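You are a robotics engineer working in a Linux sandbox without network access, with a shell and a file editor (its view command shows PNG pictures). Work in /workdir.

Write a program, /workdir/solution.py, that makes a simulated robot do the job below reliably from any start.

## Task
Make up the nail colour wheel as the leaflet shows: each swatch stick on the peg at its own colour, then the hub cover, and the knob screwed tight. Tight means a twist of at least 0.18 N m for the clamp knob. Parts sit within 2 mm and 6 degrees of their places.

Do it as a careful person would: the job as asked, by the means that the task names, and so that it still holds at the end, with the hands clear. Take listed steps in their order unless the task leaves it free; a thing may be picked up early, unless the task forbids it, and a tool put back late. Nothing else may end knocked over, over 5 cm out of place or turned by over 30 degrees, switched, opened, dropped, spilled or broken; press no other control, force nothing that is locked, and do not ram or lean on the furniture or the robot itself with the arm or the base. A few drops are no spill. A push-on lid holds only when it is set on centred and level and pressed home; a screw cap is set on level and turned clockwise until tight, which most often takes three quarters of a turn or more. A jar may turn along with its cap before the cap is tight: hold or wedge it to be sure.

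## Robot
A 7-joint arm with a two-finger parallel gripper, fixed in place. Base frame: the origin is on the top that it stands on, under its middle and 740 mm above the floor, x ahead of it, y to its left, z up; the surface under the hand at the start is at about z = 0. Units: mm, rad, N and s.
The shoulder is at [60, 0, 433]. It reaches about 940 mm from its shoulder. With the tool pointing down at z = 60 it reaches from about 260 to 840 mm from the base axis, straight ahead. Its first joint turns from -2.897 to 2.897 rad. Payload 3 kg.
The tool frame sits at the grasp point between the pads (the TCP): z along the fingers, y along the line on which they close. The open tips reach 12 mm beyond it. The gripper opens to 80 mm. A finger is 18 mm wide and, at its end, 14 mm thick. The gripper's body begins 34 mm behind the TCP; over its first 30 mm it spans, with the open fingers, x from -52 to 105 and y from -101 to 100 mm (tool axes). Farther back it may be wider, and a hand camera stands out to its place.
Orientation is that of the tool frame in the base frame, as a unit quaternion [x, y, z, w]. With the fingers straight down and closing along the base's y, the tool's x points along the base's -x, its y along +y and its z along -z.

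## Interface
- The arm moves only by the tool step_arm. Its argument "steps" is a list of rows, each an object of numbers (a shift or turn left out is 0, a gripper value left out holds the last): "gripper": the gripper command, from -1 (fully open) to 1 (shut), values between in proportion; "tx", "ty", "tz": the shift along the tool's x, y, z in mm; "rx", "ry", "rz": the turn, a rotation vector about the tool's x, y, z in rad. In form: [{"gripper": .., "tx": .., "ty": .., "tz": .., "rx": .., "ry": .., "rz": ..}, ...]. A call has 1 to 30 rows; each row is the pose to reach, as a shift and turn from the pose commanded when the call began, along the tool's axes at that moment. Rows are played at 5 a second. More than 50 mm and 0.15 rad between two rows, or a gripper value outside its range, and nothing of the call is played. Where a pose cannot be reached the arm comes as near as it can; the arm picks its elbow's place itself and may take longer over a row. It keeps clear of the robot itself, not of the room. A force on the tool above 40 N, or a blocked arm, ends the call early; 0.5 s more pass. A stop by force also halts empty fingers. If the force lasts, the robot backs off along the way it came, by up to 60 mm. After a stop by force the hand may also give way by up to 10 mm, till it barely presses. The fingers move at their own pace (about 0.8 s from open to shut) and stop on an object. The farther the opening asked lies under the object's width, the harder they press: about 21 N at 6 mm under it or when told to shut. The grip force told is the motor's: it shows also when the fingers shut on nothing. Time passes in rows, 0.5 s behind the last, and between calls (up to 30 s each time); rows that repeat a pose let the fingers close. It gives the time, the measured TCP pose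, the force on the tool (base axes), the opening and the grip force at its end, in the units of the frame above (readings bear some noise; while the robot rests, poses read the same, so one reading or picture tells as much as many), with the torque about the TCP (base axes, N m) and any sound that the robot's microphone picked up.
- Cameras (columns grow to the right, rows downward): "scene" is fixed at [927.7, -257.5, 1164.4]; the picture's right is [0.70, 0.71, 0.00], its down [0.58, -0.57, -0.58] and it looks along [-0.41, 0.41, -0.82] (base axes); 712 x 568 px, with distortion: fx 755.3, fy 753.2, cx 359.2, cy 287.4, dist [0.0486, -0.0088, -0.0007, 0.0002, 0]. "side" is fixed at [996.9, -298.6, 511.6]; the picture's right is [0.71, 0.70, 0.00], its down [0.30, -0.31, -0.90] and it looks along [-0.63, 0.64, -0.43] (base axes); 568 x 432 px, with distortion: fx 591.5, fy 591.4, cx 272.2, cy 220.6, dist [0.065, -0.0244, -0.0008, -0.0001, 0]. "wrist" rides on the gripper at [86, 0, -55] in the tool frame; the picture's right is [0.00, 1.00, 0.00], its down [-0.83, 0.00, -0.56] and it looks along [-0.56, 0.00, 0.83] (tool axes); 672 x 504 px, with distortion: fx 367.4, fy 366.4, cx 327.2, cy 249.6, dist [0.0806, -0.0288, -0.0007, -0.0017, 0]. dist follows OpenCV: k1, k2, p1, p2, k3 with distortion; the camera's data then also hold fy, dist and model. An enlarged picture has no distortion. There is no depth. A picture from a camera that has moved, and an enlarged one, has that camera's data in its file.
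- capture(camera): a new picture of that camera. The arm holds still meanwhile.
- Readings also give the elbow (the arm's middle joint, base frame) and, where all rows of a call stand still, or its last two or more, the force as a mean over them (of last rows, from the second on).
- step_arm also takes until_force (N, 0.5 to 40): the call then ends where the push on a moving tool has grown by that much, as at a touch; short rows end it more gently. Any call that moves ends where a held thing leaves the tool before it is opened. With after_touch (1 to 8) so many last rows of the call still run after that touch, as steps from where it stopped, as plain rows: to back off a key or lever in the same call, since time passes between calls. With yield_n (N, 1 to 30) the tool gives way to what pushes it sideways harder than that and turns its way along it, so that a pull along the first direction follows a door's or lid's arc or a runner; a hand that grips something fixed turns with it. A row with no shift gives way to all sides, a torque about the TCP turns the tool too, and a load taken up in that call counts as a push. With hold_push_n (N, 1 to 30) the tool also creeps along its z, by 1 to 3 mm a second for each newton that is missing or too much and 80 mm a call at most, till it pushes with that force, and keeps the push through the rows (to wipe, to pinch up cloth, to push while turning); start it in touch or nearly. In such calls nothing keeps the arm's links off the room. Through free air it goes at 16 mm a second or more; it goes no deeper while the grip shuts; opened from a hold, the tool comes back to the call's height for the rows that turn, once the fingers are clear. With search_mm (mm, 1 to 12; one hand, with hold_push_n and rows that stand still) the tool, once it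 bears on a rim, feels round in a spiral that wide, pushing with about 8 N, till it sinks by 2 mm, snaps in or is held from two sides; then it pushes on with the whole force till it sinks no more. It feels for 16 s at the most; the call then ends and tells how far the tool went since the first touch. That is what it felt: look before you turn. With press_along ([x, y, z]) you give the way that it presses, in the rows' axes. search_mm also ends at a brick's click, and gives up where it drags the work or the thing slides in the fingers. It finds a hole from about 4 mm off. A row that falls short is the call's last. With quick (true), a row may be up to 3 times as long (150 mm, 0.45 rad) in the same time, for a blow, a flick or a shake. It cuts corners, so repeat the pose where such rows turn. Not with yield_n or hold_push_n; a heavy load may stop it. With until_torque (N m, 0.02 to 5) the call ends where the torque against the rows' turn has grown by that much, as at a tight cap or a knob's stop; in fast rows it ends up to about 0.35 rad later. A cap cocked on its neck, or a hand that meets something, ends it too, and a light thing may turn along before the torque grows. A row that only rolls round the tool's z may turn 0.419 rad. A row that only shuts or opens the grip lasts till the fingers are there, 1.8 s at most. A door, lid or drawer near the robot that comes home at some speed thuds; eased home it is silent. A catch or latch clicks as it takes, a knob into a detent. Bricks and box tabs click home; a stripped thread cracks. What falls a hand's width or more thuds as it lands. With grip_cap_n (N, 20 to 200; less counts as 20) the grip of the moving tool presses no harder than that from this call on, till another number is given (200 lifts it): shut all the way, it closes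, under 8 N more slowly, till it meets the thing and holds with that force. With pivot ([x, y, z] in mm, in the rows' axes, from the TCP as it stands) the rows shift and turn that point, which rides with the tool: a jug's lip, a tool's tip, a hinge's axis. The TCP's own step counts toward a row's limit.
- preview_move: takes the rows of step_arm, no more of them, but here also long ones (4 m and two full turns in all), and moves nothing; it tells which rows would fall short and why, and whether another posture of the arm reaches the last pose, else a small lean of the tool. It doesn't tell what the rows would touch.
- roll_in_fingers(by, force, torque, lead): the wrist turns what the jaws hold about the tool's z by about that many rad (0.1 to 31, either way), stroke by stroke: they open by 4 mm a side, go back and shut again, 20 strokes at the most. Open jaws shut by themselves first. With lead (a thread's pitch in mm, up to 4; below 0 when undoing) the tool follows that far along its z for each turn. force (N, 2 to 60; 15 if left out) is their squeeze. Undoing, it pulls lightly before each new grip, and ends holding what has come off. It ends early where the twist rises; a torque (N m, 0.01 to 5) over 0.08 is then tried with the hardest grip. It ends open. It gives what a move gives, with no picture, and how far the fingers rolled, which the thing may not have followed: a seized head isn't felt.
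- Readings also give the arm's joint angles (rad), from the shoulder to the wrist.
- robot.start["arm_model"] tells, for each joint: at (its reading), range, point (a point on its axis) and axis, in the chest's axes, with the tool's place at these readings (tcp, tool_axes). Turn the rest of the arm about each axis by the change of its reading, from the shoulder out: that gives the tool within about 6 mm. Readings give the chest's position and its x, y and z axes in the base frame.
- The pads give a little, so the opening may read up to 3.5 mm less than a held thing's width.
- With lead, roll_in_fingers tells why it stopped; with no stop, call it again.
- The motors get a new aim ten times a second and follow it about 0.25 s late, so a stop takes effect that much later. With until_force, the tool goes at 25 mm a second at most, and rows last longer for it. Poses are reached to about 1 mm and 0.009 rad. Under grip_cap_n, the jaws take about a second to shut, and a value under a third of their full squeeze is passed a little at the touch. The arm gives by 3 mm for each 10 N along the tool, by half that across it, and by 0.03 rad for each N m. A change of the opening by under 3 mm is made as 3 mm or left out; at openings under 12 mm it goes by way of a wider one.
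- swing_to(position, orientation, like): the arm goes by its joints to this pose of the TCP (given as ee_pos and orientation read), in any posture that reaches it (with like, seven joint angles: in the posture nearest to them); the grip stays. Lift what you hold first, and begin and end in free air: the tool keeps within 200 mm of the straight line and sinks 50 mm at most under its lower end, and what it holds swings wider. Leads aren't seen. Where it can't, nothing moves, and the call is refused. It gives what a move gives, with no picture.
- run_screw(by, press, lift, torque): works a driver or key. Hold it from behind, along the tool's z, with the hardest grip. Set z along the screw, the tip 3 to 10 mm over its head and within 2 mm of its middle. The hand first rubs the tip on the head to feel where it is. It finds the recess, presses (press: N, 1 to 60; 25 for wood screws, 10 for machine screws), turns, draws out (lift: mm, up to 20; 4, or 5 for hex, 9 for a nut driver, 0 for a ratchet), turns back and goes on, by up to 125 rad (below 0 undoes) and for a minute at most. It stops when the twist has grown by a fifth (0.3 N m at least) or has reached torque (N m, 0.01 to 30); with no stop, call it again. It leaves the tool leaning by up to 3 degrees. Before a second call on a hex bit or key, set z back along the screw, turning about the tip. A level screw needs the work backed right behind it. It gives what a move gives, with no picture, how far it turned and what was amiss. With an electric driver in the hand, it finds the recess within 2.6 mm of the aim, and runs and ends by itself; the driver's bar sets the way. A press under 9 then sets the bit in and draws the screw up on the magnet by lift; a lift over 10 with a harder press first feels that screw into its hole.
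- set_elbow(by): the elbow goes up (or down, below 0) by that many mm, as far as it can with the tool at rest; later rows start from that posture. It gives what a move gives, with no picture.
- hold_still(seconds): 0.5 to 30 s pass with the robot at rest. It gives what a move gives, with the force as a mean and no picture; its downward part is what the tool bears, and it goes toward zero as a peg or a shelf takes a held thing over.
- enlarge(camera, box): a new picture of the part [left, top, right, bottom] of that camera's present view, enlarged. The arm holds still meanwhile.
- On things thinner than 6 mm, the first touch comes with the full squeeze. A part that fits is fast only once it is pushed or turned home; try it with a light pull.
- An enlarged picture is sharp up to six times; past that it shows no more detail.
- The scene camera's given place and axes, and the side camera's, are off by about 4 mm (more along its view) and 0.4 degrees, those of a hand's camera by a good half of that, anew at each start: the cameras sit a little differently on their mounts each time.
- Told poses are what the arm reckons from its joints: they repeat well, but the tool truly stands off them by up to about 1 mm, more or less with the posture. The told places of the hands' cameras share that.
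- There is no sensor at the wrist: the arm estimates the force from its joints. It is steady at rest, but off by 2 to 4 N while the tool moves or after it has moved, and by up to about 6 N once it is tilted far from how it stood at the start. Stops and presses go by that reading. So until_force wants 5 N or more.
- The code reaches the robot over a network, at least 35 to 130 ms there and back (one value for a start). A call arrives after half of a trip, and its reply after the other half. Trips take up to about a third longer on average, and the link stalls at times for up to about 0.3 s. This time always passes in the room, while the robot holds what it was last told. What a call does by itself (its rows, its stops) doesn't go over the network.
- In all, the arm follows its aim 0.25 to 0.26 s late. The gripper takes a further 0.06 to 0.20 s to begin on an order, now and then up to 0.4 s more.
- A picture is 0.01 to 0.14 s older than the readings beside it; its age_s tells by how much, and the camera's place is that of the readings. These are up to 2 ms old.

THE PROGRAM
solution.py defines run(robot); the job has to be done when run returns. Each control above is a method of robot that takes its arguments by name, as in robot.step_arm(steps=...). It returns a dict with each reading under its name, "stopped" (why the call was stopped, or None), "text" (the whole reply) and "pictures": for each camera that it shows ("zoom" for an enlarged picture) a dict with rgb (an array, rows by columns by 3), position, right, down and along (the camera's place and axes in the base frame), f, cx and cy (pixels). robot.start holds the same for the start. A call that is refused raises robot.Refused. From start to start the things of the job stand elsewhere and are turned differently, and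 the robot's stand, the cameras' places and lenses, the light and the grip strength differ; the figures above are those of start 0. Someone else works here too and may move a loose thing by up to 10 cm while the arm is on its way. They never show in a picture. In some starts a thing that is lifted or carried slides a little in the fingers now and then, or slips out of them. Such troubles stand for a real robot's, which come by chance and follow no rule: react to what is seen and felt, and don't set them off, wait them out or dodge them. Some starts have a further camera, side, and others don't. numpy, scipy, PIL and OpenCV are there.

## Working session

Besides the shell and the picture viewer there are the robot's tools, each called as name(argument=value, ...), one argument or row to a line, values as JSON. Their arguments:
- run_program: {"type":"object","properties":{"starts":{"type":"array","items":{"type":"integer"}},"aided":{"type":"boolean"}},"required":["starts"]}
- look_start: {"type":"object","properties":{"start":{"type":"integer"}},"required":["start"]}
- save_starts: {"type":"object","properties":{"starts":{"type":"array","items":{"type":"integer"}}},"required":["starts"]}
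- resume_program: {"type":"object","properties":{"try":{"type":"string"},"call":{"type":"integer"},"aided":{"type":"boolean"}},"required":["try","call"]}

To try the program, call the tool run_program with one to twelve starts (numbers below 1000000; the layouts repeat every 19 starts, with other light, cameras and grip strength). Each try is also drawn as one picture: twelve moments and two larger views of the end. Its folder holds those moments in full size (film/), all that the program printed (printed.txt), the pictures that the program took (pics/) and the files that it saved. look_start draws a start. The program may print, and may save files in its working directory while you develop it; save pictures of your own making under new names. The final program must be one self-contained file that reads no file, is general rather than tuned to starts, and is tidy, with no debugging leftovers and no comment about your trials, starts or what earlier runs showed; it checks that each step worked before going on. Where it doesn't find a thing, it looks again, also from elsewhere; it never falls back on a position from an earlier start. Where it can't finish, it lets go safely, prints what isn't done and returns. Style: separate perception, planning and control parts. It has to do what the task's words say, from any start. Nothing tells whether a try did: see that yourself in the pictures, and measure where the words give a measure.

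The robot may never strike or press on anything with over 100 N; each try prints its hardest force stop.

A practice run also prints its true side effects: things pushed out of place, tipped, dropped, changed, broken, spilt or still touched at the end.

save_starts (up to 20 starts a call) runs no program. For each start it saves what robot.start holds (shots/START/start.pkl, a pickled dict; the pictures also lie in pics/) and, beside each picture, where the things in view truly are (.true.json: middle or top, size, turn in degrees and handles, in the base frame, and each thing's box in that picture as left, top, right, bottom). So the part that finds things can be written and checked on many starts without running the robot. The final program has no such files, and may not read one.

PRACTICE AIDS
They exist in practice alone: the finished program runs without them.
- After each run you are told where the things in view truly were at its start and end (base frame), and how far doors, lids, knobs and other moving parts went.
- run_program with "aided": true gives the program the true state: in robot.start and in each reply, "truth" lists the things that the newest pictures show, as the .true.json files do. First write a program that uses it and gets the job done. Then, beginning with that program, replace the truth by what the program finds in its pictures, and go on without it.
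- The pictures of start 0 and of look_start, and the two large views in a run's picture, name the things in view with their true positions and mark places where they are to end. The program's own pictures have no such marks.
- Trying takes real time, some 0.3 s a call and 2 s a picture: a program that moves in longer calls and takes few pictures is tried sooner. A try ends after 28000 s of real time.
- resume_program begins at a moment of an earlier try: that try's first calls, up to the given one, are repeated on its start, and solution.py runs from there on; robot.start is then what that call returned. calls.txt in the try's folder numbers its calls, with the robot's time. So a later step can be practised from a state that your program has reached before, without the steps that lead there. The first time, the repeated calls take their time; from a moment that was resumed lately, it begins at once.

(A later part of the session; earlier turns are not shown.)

```bash
cd /workdir && wc -l src/*.py dev/*.py && cat src/p0_head.py
```

```text
   162 src/p0_head.py
   590 src/p1_see.py
   130 src/p2_plan.py
    92 src/p3_control.py
   178 src/p4_job.py
     7 dev/_r.py
    37 dev/base.py
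    57 dev/dbg.py
    12 dev/ed.py
    16 dev/fitstick.py
    59 dev/fitwheel.py
    60 dev/fitwheel2.py
    42 dev/geo.py
    17 dev/resume.py
  1150 dev/sol.py
    16 dev/t_a.py
    20 dev/t_b.py
    10 dev/t_c.py
    13 dev/t_col.py
    21 dev/t_find.py
    38 dev/t_geo.py
    52 dev/t_geo2.py
    15 dev/t_held.py
    13 dev/t_mask.py
    26 dev/t_ov.py
    10 dev/t_wheel.py
    45 dev/util.py
    11 dev/x_all.py
    36 dev/x_ins.py
    30 dev/x_knob.py
    21 dev/x_place.py
     9 dev/x_rest.py
    38 dev/x_survey.py
    34 dev/x_track.py
  3067 total
"""Makes up the nail colour wheel: twelve swatch sticks, the hub cover, the clamp knob.

The file has four parts: the product's and the hand's dimensions, perception, planning and
control. Lengths are in mm, angles in rad. A thing's pose is a 4 x 4 matrix in the base frame.
"""
from copy import copy
from dataclasses import dataclass, field, replace
from itertools import product

import cv2
import numpy as np
from scipy.ndimage import gaussian_filter1d
from scipy.optimize import least_squares
from scipy.spatial.transform import Rotation

# ======================================================================================
# Dimensions
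# ======================================================================================

# The colours in the leaflet's order, which runs clockwise round the wheel, with their
# brightness (red, green, blue) as a share of the white plastic's.
COLOURS = {
    "red": (0.82, 0.14, 0.18), "orange": (1.03, 0.50, 0.14), "yellow": (1.03, 0.92, 0.15),
    "green": (0.22, 0.66, 0.32), "teal": (0.15, 0.72, 0.75), "blue": (0.15, 0.27, 0.88),
    "purple": (0.45, 0.22, 0.72), "pink": (0.98, 0.58, 0.75), "brown": (0.42, 0.24, 0.17),
    "black": (0.16, 0.17, 0.17), "grey": (0.54, 0.57, 0.62), "white": (1.0, 1.0, 1.0),
}
SECTOR = 2 * np.pi / len(COLOURS)

# Wheel: origin under its middle, x through the red sector.
WHEEL_RADIUS = 83.0
FLOOR_Z, SEAT_Z, TAB_TOP, PEG_TOP, POST_TOP = 9.0, 21.7, 27.5, 29.2, 60.5
HUB_RADIUS, RIM_INNER, RIM_OUTER, PEG_CIRCLE, POST_RADIUS = 41.0, 74.0, 80.0, 31.0, 4.0
DIVIDER_HALF_ANGLE = 0.0258
BEVEL = 0.3

# Stick: origin in the middle of the hole on the upper face, x towards the nail.
BAR_END, BAR_HALF_WIDTH, BAR_THICKNESS, HOLE_RADIUS = -5.75, 4.96, 4.0, 2.35
NAIL_ROOT, NAIL_TIP = 51.7, 83.0
NAIL_MIDDLE, NAIL_AXES = np.array([60.9, 0.0, -2.7]), np.array([22.6, 8.73, 5.6])

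# Cover and knob: origin in the middle of the top.
COVER_HEIGHT, COVER_RADIUS, BOSS_HEIGHT, BOSS_RADIUS, BORE_RADIUS = 20.8, 40.1, 13.5, 14.0, 4.4
KNOB_HEIGHT, KNOB_RADIUS, KNOB_GRIP_HEIGHT = 21.0, 15.9, 13.2
TIGHT_TORQUE = 0.18

# Parts boards.
BOARD_TOP, RAIL_TOP = 20.0, 31.0

# Hand, in the tool frame.
FULL_OPENING, TIP, PAD, PALM, FINGER_HALF_WIDTH, FINGER_THICKNESS = 80.0, 12.0, 6.0, -34.0, 9.0, 14.0
CAMERA_PLACE, CAMERA_AXIS = np.array([86.0, 0.0, -55.0]), np.array([-0.56, 0.0, 0.83])


# ======================================================================================
# Geometry
# ======================================================================================

def frame(position=(0.0, 0.0, 0.0), turn=(0.0, 0.0, 0.0)):
    """The pose with this position and rotation vector."""
    pose = np.eye(4)
    pose[:3, :3] = cv2.Rodrigues(np.array(turn, float))[0]
    pose[:3, 3] = position
    return pose


def level(position, yaw=0.0):
    return frame(position, (0.0, 0.0, yaw))


def apply(pose, points):
    return np.asarray(points, float) @ pose[:3, :3].T + pose[:3, 3]


def inverse(pose):
    return np.linalg.inv(pose)


def heading(pose):
    return float(np.arctan2(pose[1, 0], pose[0, 0]))


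def tilt(pose):
    return float(np.arccos(np.clip(pose[2, 2], -1.0, 1.0)))


def wrap(angle):
    return (angle + np.pi) % (2 * np.pi) - np.pi


def unit(angle):
    angle = np.asarray(angle, float)
    return np.stack([np.cos(angle), np.sin(angle), np.zeros_like(angle)], -1)


def apart(a, b):
    """The distance of two points as seen from above."""
    return float(np.hypot(a[0] - b[0], a[1] - b[1]))


def difference(a, b):
    """The shift and the rotation vector that lead from one pose to another, in the first's axes."""
    change = inverse(a) @ b
    return np.r_[change[:3, 3], Rotation.from_matrix(change[:3, :3]).as_rotvec()]


def close(a, b, distance, angle):
    change = difference(a, b)
    return np.linalg.norm(change[:3]) <= distance and np.linalg.norm(change[3:]) <= angle


def corners(low, high):
    return np.array(list(product(*zip(low, high))), float)


def cylinder(radius, low, high):
    ring = radius * unit(np.linspace(0, 2 * np.pi, 24, endpoint=False))
    return np.vstack([ring + [0, 0, low], ring + [0, 0, high]])


def hand_pose(position, yaw, lean=0.0, roll=0.0):
    """The tool pointing down with its camera looking along `yaw`; `lean` lowers the camera."""
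    return level(position, yaw) @ frame(turn=(roll, 0, 0)) @ frame(turn=(0, np.pi - lean, 0))


def tipped(held, angle):
    """A pose in the tool frame, turned about the line between the pads' middles."""
    return frame((0, 0, PAD)) @ frame(turn=(0, angle, 0)) @ frame((0, 0, -PAD)) @ held


def fingers(opening):
    """The corners of the two fingers in the tool frame."""
    gap = opening / 2
    tip = corners((-FINGER_HALF_WIDTH, gap, -6.0), (FINGER_HALF_WIDTH, gap + FINGER_THICKNESS, TIP))
    root = corners((-11.0, gap, PALM), (11.0, gap + 30.0, PALM))
    return [np.vstack([tip, root]) * [1, side, 1] for side in (-1, 1)]


def solids(name, pose):
    """A part as convex solids, given by their corners."""
    if name == "cover":
        pieces = [cylinder(COVER_RADIUS, -COVER_HEIGHT, -BOSS_HEIGHT), cylinder(BOSS_RADIUS, -BOSS_HEIGHT, 0.0)]
    elif name == "knob":
        pieces = [cylinder(KNOB_RADIUS, -KNOB_HEIGHT, 0.0)]
    else:
        pieces = [corners((BAR_END, -BAR_HALF_WIDTH, -BAR_THICKNESS), (NAIL_ROOT, BAR_HALF_WIDTH, 0.0)),
                  corners((NAIL_ROOT, -NAIL_AXES[1], -BAR_THICKNESS), (NAIL_TIP, NAIL_AXES[1], 2.0))]
    return [apply(pose, piece) for piece in pieces]


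def post_solid(wheel):
    return apply(wheel, cylinder(POST_RADIUS, SEAT_Z, POST_TOP))


def seat(wheel, name):
    """The pose in which a part is to end."""
    if name in COLOURS:
        turn = -SECTOR * list(COLOURS).index(name)
        return wheel @ level(PEG_CIRCLE * unit(turn) + [0, 0, SEAT_Z + BAR_THICKNESS], turn)
    return wheel @ frame((0, 0, SEAT_Z + BAR_THICKNESS + COVER_HEIGHT + KNOB_HEIGHT * (name == "knob")))
```

```bash
cd /workdir && cat src/p2_plan.py src/p3_control.py
```

```text
# ======================================================================================
# Planning
# ======================================================================================

SHOULDER = np.array([60.0, 0.0, 433.0])
WRIST_MIDDLE = -0.785
SURVEY_HEIGHT, CARRY_HEIGHT = 285.0, 100.0
GRIP_ALONG, GRIP_ABOVE = 29.0, 4.0


def azimuth(position):
    return float(np.arctan2(position[1] - SHOULDER[1], position[0] - SHOULDER[0]))


def hand_yaw(pose):
    """The heading in which the hand's camera looks."""
    return heading(pose @ frame(turn=(0, np.pi, 0)))


def twist(pose, near=-WRIST_MIDDLE):
    """The hand's yaw against the arm's plane: about what the last joint turns back from zero."""
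    return near + wrap(hand_yaw(pose) - azimuth(pose[:3, 3]) - near)


def interpolate(start, last_joint, goals, stride):
    """Rows along straight lines. A large turn goes the way that keeps the last joint in its range."""
    poses, twisted = [], twist(start, -last_joint)
    for goal in goals:
        turn = wrap(hand_yaw(goal) - hand_yaw(start))
        twisted += turn - wrap(azimuth(goal[:3, 3]) - azimuth(start[:3, 3]))
        if abs(turn) > 0.3:
            turn, twisted = turn + twist(goal) - twisted, twist(goal)
        shift = goal[:3, 3] - start[:3, 3]
        rest = difference(start, level((0, 0, 0), -turn) @ goal)[3:]
        count = int(max(np.linalg.norm(shift) / stride, (abs(turn) + np.linalg.norm(rest)) / 0.135)) + 1
        for share in np.arange(1, count + 1) / count:
            pose = level((0, 0, 0), share * turn) @ start @ frame(turn=share * rest)
            pose[:3, 3] = start[:3, 3] + share * shift
            poses.append(pose)
        start = goal
    return poses


def raised(pose, by):
    return frame((0, 0, by)) @ pose


def at_height(pose, z):
    return raised(pose, z - pose[2, 3])


def looking_at(target, yaw, distance, lean=0.0):
    """The tool pose from which the camera has the target in the middle of its picture."""
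    turned = hand_pose((0, 0, 0), yaw, lean)
    return frame(target - apply(turned, CAMERA_PLACE + distance * CAMERA_AXIS)) @ turned


def within_reach(pose, least=320.0, most=720.0):
    """The pose, shifted along its radius so that the wrist has room."""
    wrist = apply(pose, (0, 0, -210.0))
    radius = apart(wrist, SHOULDER)
    return frame((np.clip(radius, least, most) - radius) * unit(azimuth(wrist))) @ pose


def sweep(position, count):
    """Evenly spread yaws, in an order that the last joint can follow at this position."""
    return azimuth(position) - WRIST_MIDDLE + (np.arange(count) - (count - 1) / 2) * 2 * np.pi / count


def backed(pose, by):
    """The tool pose drawn back along the fingers."""
    return pose @ frame((0, 0, -by))


def grip_width(name):
    return 2 * {"cover": BOSS_RADIUS, "knob": KNOB_RADIUS}.get(name, BAR_HALF_WIDTH)


def plain_grasp(name, part):
    """The tool pose that holds a part square: a stick by its bar, the camera towards the hole."""
    return part @ hand_pose({"cover": (0, 0, -0.3), "knob": (0, 0, -2.5)}.get(name, (GRIP_ALONG, 0, GRIP_ABOVE)), 0.0)


def hand_points(opening):
    """The lower corners of the fingers, of the gripper's body and of its camera."""
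    return np.vstack([*fingers(opening), corners((-32.0, -101.0, PALM), (32.0, 101.0, PALM)),
                      corners((70.0, -17.0, -36.5), (105.0, 17.0, -36.5))])


def grasps(name, part):
    """Ways to take a part, the plainest first, as (tool pose, opening). A roll or a skew of the hand
    rights itself as the fingers close; a lean stays."""
    if name in COLOURS:
        turns = [(0.0, 0.0), (0.17, 1.5), (-0.17, 1.5), (0.35, 4.0), (-0.35, 4.0)]
    else:
        turns = [(azimuth(part[:3, 3]) - heading(part) + step * np.pi / 6, 0.1 * abs(step))
                 for step in range(-5, 7)]
    slants = np.radians([0, 5, -5, 10, -10, 15, -15, 20, -20, 25, -25])
    options = []
    for (turn, cost), lean, roll in product(turns, slants, slants):
        pose = plain_grasp(name, part) @ frame((0, 0, PAD), (0, 0, -turn)) @ frame(turn=(roll, 0, 0)) \
            @ frame(turn=(0, -lean, 0)) @ frame((0, 0, -PAD))
        wrist_shift = -pose[:3, 2] @ unit(azimuth(part[:3, 3])) * np.sign(550.0 - apart(part[:3, 3], SHOULDER))
        if (lean == 0 and roll == 0) or wrist_shift > 0.5 * np.hypot(lean, roll):
            options.append((cost + 25 * abs(lean) + 12 * abs(roll), pose))
    return [pose for _, pose in sorted(options, key=lambda option: option[0])]


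def lean_of(held):
    """By how much the hand must lower its camera to hold a part level."""
    return float(np.arctan2(-held[0, 2], -held[2, 2]))


def held_pose(name, part, hand):
    """How a part lies in the tool frame once the flat pads have closed on it and set it square."""
    x, _, z = apply(inverse(hand) @ plain_grasp(name, part), (0, 0, PAD))
    return frame((x, 0, z - PAD)) @ tipped(inverse(plain_grasp(name, np.eye(4))), lean_of(inverse(hand) @ part))


def placing(name, wheel, held, yaw):
    """The tool pose that puts a held part into its seat. A round part goes on with the hand at `yaw`.
    Over a stick the camera must clear the post, so a stick that is tipped is left to the rim to level."""
    place = seat(wheel, name)
    if name not in COLOURS:
        place = level(place[:3, 3], yaw - hand_yaw(inverse(held)))
    elif lean_of(held) > 0.3:
        held = tipped(held, -lean_of(held))
    return place @ inverse(held)


# ======================================================================================
# Control
# ======================================================================================

class Trouble(Exception):
    """A step did not work."""


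class Arm:
    """Moves the tool through poses, and takes pictures with the hand's camera."""

    ROWS_PER_CALL = 20

    def __init__(self, robot):
        self.robot = robot
        self.reading = robot.start
        self.aim = self.pose
        self.mount = np.eye(4)

    @property
    def pose(self):
        return frame(self.reading["ee_pos"], Rotation.from_quat(self.reading["orientation"]).as_rotvec())

    @property
    def opening(self):
        return self.reading["width"]

    def rows(self, poses, opening=None):
        """The rows for these poses. Past half a turn, the rotation vector goes on growing."""
        grip = {} if opening is None else {"gripper": 1 - 2 * float(opening) / FULL_OPENING}
        rows, before = [], np.zeros(3)
        for pose in poses:
            shift, turn = np.split(difference(self.aim, pose), 2)
            if np.linalg.norm(turn - before) > np.pi:
                turn = turn * (1 - 2 * np.pi / np.linalg.norm(turn))
            rows.append(dict(zip(("tx", "ty", "tz", "rx", "ry", "rz"), np.r_[shift, turn].tolist()), **grip))
            before = turn
        return rows

    def path(self, goals, stride):
        return interpolate(self.aim, self.reading["joint angles"][6], goals, stride)

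    def note(self, reading, aim):
        """Keeps track of the commanded pose, from which rows count. Tells whether the tool is at `aim`."""
        self.reading = reading
        error = difference(aim, self.pose)
        arrived = not reading["stopped"] and close(aim, self.pose, 2.5, 0.03)
        shift_gain = 0.2 if arrived else 1.0
        turn_gain = 0.1 if np.linalg.norm(error[3:]) < 0.012 else 1.0
        self.aim = aim @ frame(shift_gain * error[:3], turn_gain * error[3:])
        return arrived

    def reaches(self, *goals):
        poses = self.path(goals, 60.0)
        poses = [poses[i] for i in np.unique(np.linspace(0, len(poses) - 1, 30).round().astype(int))]
        try:
            return "every row is in reach" in self.robot.preview_move(steps=self.rows(poses))["text"]
        except self.robot.Refused:
            return False

    def move(self, *goals, opening=None, stride=40.0, **guards):
        """Goes through the poses in straight lines. Tells whether the tool came to the last."""
        poses = self.path(goals, stride)
        for first in range(0, len(poses), self.ROWS_PER_CALL):
            part = poses[first:first + self.ROWS_PER_CALL]
            reading = self.robot.step_arm(steps=self.rows(part + part[-1:], opening), **guards)
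            if not self.note(reading, part[-1]):
                return False
        return True

    def go(self, *goals, **options):
        if not self.move(*goals, **options):
            raise Trouble("the arm did not get there: " + (self.reading["stopped"] or "out of reach"))

    def grip(self, opening):
        self.note(self.robot.step_arm(steps=self.rows([self.aim] * 2, opening)), self.aim)

    def feel(self, push, width):
        """Presses straight down and feels round in a spiral until the held part sinks."""
        down = (-self.aim[2, :3]).tolist()
        self.note(self.robot.step_arm(steps=self.rows([self.aim] * 5), hold_push_n=push, search_mm=width,
                                      press_along=down), self.aim)

    def raise_elbow(self):
        self.note(self.robot.set_elbow(by=400.0), self.aim)

    def look(self):
        """A picture of the hand's camera, with the fingers masked out."""
        view = View(self.robot.capture(camera="wrist")["pictures"]["wrist"], self.mount)
        return view.without([apply(self.pose, finger) for finger in fingers(self.opening)], 0.3)
```

```bash
cd /workdir && cat src/p4_job.py dev/dbg.py dev/x_all.py dev/x_knob.py dev/mk.sh dev/lg.sh
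```

```text
class Job:
    """The steps of the job, and what is known of the things on the table."""

    ATTEMPTS = 5

    def __init__(self, robot):
        self.robot = robot
        self.arm = Arm(robot)
        self.wheel = None
        self.open_space = None
        self.parts = {}
        self.homes = {}
        self.held = None
        self.seated = []

    # ---- getting about

    def route(self, goal):
        """The way to a pose, in one or two legs: up, across and down. The hand turns and climbs only
        in the open space over the wheel."""
        first, last = (at_height(pose, max(pose[2, 3], CARRY_HEIGHT)) for pose in (self.arm.aim, goal))
        low = min(first[2, 3], last[2, 3]) < SURVEY_HEIGHT - 20
        if low and (abs(wrap(hand_yaw(last) - hand_yaw(first))) > 0.4 or abs(first[2, 3] - last[2, 3]) > 80):
            before, after = (hand_pose((*self.open_space, pose[2, 3]), hand_yaw(pose)) for pose in (first, last))
            return [[first, before], [after, last, goal]]
        return [[first, last, goal]]

    def travel(self, goal, **options):
        for number, leg in enumerate(self.route(goal)):
            if number:
                self.arm.raise_elbow()
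            self.arm.go(*leg, **options)

    # ---- looking

    def spot_wheel(self):
        spots = spot_wheel(View(self.robot.start["pictures"]["scene"]))
        self.wheel = max(spots, key=lambda spot: spot[0])[1]
        self.open_space = self.wheel[:2, 3]
        self.arm.go(at_height(self.arm.pose, max(SURVEY_HEIGHT, self.arm.pose[2, 3])))
        self.arm.go(frame(np.r_[self.open_space, SURVEY_HEIGHT] - self.arm.pose[:3, 3]) @ self.arm.pose)

    def calibrate(self):
        sights = []
        for yaw in np.tile(sweep(self.wheel[:3, 3], 4), 3):
            self.travel(looking_at(self.wheel[:3, 3] + 10 * unit(yaw) + [0, 0, 15], yaw, 190.0))
            view = self.arm.look()
            fit = fit_wheel_afar(view, self.wheel, [])
            if fit.rating > 0.65:
                self.wheel = fit.pose
                sights = sights[-3:] + [(view.told, fit.pose)]
                mount, wheel, misfit = calibrate(sights)
                if len(sights) == 4 and misfit < 0.8:
                    self.arm.mount, self.wheel = mount, wheel
                    return
        raise Trouble("the wheel was not seen well enough to measure it")

    def survey(self, names):
        sightings = []
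        centre = np.r_[self.open_space, 0.0]
        for yaw in sweep(centre, 6)[::-1]:
            self.travel(within_reach(hand_pose(centre + [0, 0, SURVEY_HEIGHT] + 30 * unit(yaw), yaw, 0.08)))
            view = self.arm.look()
            sightings += sight_parts(view, {SHAPES[name] for name in names}, view.eye + 220 * unit(yaw), 270.0)
        self.parts.update(name_parts([sighting for sighting in sightings if sighting[1] in names], {}))

    def see_wheel(self, view):
        wheel = track_wheel(view, self.wheel, self.seated)
        if wheel is None:
            self.travel(looking_at(np.r_[self.open_space, 0.0], hand_yaw(self.arm.aim), 300.0))
            fit = fit_wheel_afar(self.arm.look(), self.wheel, self.seated)
            if fit.quality > 0.6:
                self.wheel = level(fit.pose[:3, 3] * [1, 1, 0], heading(fit.pose))
            raise Trouble("the wheel was not where it had been")
        self.wheel = wheel

    def see_held(self, name):
        """Measures the part in the fingers and the wheel in one picture."""
        view = self.arm.look()
        fit = fit_held(view.without([post_solid(self.wheel)]), SHAPES[name], self.arm.pose, self.held)
        if fit.quality < 0.6:
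            raise Trouble("the part in the fingers was not made out")
        self.held = inverse(self.arm.pose) @ fit.pose
        self.see_wheel(view.without(solids(name, fit.pose)))

    # ---- taking

    def choose_grasp(self, name):
        for grasp in grasps(name, self.parts[name]):
            if self.arm.reaches(*sum(self.route(backed(grasp, 60.0)), []), backed(grasp, -2.0)):
                return grasp
        raise Trouble("it is out of reach")

    def take(self, name):
        if name not in self.parts:
            self.survey([name for name in SHAPES if name not in self.seated])
            if name not in self.parts:
                raise Trouble("it was not found")
        opening = grip_width(name) + 14.0
        self.travel(hand_pose((*self.open_space, CARRY_HEIGHT), hand_yaw(grasps(name, self.parts[name])[0])))
        self.arm.raise_elbow()
        self.travel(backed(self.choose_grasp(name), 60.0), opening=opening)
        views = [self.arm.look()]
        part = None if name in self.homes else identify(views[0], name, self.parts)
        if part is None:
            self.arm.go(next(pose for pose in (self.arm.aim @ frame((0, side, -20.0)) for side in (45.0, -45.0, 0.0))
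                             if self.arm.reaches(pose)))
            views = [view.without([post_solid(self.wheel)]) for view in (*views, self.arm.look())]
            fit = identify_askew(views, name, apply(self.parts[name], SHAPES[name].middle), 70.0)
            part = fit and fit.pose
        if part is None:
            del self.parts[name]
            raise Trouble("it was not where it had been")
        self.parts[name] = part
        self.homes.setdefault(name, part)
        grasp = self.choose_grasp(name)
        self.arm.go(backed(grasp, 50.0), backed(grasp, 18.0))
        self.arm.move(grasp, until_force=8.0)
        if not close(grasp, self.arm.pose, 5.5, 0.05):
            raise Trouble("the fingers met something beside it")
        self.arm.grip(0.0)
        if abs(self.arm.opening + 1.0 - grip_width(name)) > 2.5:
            self.arm.grip(opening)
            raise Trouble("the fingers did not close on it")
        self.held = held_pose(name, part, self.arm.pose)
        self.arm.go(backed(self.arm.aim, 15.0), stride=8.0)
        self.arm.go(backed(self.arm.aim, 40.0))

    # ---- putting on

    def lower(self, name, force):
        """Lowers the held part into its seat, feeling round for the peg or post if it catches."""
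        def shortfall():
            return (self.arm.pose[2, 3] - goal[2, 3])

        goal = placing(name, self.wheel, self.held, hand_yaw(self.arm.aim))
        self.arm.go(raised(goal, 10.0 if name in COLOURS else 38.0))
        self.arm.move(raised(goal, 0.3), stride=2.0 if name in COLOURS else 4.0, until_force=force)
        if shortfall() > 1.5:
            self.arm.feel(6.0, 3.0)
        if shortfall() > 1.5:
            self.arm.go(raised(self.arm.aim, 12.0), stride=6.0)
            raise Trouble("it did not go down into its seat")

    def release(self, name):
        self.arm.grip(grip_width(name) + 5.0)
        self.parts[name], self.held = self.arm.pose @ self.held, None
        self.arm.go(raised(self.arm.aim, 14.0), stride=7.0)
        self.arm.go(at_height(self.arm.aim, CARRY_HEIGHT))

    def put_on(self, name):
        yaw = azimuth(self.wheel[:3, 3])
        self.travel(at_height(placing(name, self.wheel, self.held, yaw), CARRY_HEIGHT + 20 * (name not in COLOURS)))
        self.see_held(name)
        self.travel(raised(placing(name, self.wheel, self.held, yaw), 22.0 if name in COLOURS else 45.0))
        self.see_held(name)
        self.lower(name, 18.0 if name in COLOURS and lean_of(self.held) > 0.3 else 6.0)
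        self.release(name)
        view = self.arm.look()
        self.see_wheel(view.without(solids(name, self.parts[name])))
        if fit_seated([view.without([post_solid(self.wheel)])], name, self.wheel).quality < 0.7:
            raise Trouble("it does not sit right")
        self.seated.append(name)

    def assemble(self, name):
        for attempt in range(self.ATTEMPTS):
            try:
                if self.held is None:
                    self.take(name)
                self.put_on(name)
                return
            except Trouble as trouble:
                print(f"{name}: {trouble}")
                if self.held is not None and self.arm.opening < grip_width(name) - 5.0:
                    self.parts[name], self.held = self.arm.pose @ self.held, None
        raise Trouble(f"{name} could not be put on")



import pickle as _pk, builtins as _b, time as _time
np.set_printoptions(suppress=True, linewidth=200)
_LOG = []; _TXT = []
def _say(*a): _TXT.append(" ".join(map(str, a)))
def _p6(P, ref=None):
    d = difference(np.eye(4) if ref is None else ref, P)
    return f"{d[:3].round(1)} {np.degrees(d[3:]).round(1)}"
def _sup(f): return f"q={f.quality:.2f} " + " ".join(f"{k[:3]}:{v:.2f}" for k, v in f.support.items())
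class _Robot:
    def __init__(s, r): s._r = r; s.start = r.start; s.Refused = r.Refused; s.n = 0; s.truth = None; s.last = r.start; s.job = None
    def __getattr__(s, name):
        def call(**kw):
            s.n += 1
            r = getattr(s._r, name)(**kw)
            if r.get('truth'): s.truth = r['truth']
            if name in ('capture', 'enlarge'):
                j = s.job; pic = dict(list(r['pictures'].values())[0]); pic['rgb'] = np.asarray(pic['rgb'], np.uint8)
                _LOG.append(dict(n=s.n, pic=pic, reading={k: v for k, v in s.last.items() if k != 'pictures'}, truth=r.get('truth'),
                                 wheel=j.wheel, held=j.held, seated=list(j.seated), parts=dict(j.parts)))
            elif name == 'preview_move':
                if 'every row' not in r['text']: _say('   pv', s.n, r['text'][17:170])
            else:
                s.last = r
                t = r['text'].split('time_s')[0].strip().replace('\n', ' ')
                if r.get('stopped') or 'sound' in r or name not in ('step_arm', 'set_elbow') or t:
                    _say(f"   [{s.n} {r['time_s']:.0f}s {name}] {r['ee_pos']} F={r['force']} T={r['ft_torque']} w={r['width']} {(r.get('stopped') or '')[11:150]} {r.get('sound','')} | {t[:250]}")
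            return r
        return call
def _wrapf(name, show):
    f = globals()[name]
    def g(*a, **k):
        r = f(*a, **k); _say(f"  {_R.n} {name}", show(r, *a)); return r
    globals()[name] = g
_wrapf('fit_held', lambda r, v, s, hand, held: _p6(r.pose, hand @ held) + ' ' + _sup(r))
_wrapf('fit_seated', lambda r, v, name, w: name + ' ' + _sup(r))
_wrapf('track_wheel', lambda r, v, g, s: None if r is None else _p6(r, g))
_wrapf('identify', lambda r, v, name, last: f"{name} " + ('None' if r is None else f"{r[:3,3].round(1)} {_p6(r, last[name])}"))
_wrapf('fit_wheel_afar', lambda r, *a: f"{_p6(r.pose)} {_sup(r)}")
def print(*a): _say('>>', _R.n, *a); _b.print(_R.n, *a)
_Job = Job
class Job(_Job):
    def __init__(s, robot):
        global _R
        _R = _Robot(robot); _R.job = s
        super().__init__(_R)
def _dump():
    j = _R.job
    open('log.txt', 'w').write("\n".join(_TXT) + "\n")
    _pk.dump(dict(log=_LOG, mount=j.arm.mount, wheel=j.wheel, parts=j.parts, homes=j.homes, seated=j.seated, open_space=j.open_space), open('out.pkl', 'wb'))
_cg = _Job.choose_grasp
def _choose(s, name):
    g = _cg(s, name); d = difference(plain_grasp(name, s.parts[name]), g)
    if np.abs(d[3:5]).max() > 0.01 or (name in COLOURS and abs(d[5]) > 0.01): _say('  grasp', name, np.degrees(d[3:]).round(0), round(twist(g), 2))
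    return g
Job.choose_grasp = _choose
_wrapf('identify_askew', lambda r, v, name, *a: f"{name} " + ('None' if r is None else f"{_p6(r.pose)} {_sup(r)}"))

def run(robot):
    job = Job(robot)
    try:
        job.spot_wheel(); job.calibrate(); job.survey(list(SHAPES))
        print('found', len(job.parts), [n for n in SHAPES if n not in job.parts])
        for name in [*COLOURS, 'cover']:
            job.assemble(name)
        print('done')
    finally:
        _dump()

def run(robot):
    job = Job(robot); arm = job.arm; R = job.robot
    def st(tag):
        r = arm.reading; k = [t for t in (R.truth or []) if 'knob' in t['name'] or 'base' in t['name']]
        print(tag, r['time_s'], r['ee_pos'], 'tw', round(twist(arm.pose), 2), 'F', r['force'], 'T', r['ft_torque'], r['width'], r['grasp_force'], (r['stopped'] or '')[:90], r.get('sound', ''))
    def tr():
        arm.look(); print('   truth', [(t['centre'], t['yaw'], t['tilt']) for t in R.truth if 'knob' in t['name'] or 'base' in t['name'] or 'cover' in t['name']])
    try:
        job.spot_wheel(); job.calibrate(); job.survey(['cover', 'knob'])
        job.take('cover')
        yaw = azimuth(job.wheel[:3, 3])
        job.travel(at_height(placing('cover', job.wheel, job.held, yaw), 120)); job.see_held('cover')
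        goal = placing('cover', job.wheel, job.held, yaw)
        arm.go(raised(goal, 38.0)); arm.move(raised(goal, -4), stride=4.0, until_force=6); st('cover down'); job.release('cover')
        job.seated.append('cover')
        job.take('knob')
        yaw += 3.2
        job.travel(at_height(placing('knob', job.wheel, job.held, yaw), 120)); job.see_held('knob')
        job.travel(raised(placing('knob', job.wheel, job.held, yaw), 24)); job.see_held('knob')
        goal = placing('knob', job.wheel, job.held, yaw)
        print('goal', goal[:3, 3])
        arm.move(raised(goal, -4), stride=2.0, until_force=6); st('knob down'); tr()
        for i in range(4):
            arm.note(R.step_arm(steps=[dict(rz=0.25 * (k + 1)) for k in range(5)], hold_push_n=6), arm.aim @ frame(turn=(0, 0, 1.25))); st('turn')
        tr()
        for i in range(3):
            arm.note(R.roll_in_fingers(by=12.0, force=15, torque=0.3, lead=1.5), arm.aim); st('roll'); print(arm.reading['text'].split('time_s')[0], {k: v for k, v in arm.reading.items() if k not in robot.start and k not in ('text', 'pictures', 'truth')}); tr()
    finally:
        _dump()
#!/bin/bash
cd /workdir; cat src/p[0-9]*.py | python3 -c "import sys; print(sys.stdin.read().rstrip())" > dev/sol.py; cp dev/sol.py solution.py
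if [ -n "$1" ]; then cat dev/dbg.py "$@" >> solution.py; fi
python3 -m py_compile solution.py
#!/bin/bash
grep -v "  pv " /workdir/runs/$1*/log.txt | sed 's/the force on the tool changed by as much as was asked.*|/force/; s/it sank and bears again, or is held from two sides;/sank/; s/the commanded pose is now the measured one//' | cut -c1-${2:-200}
```

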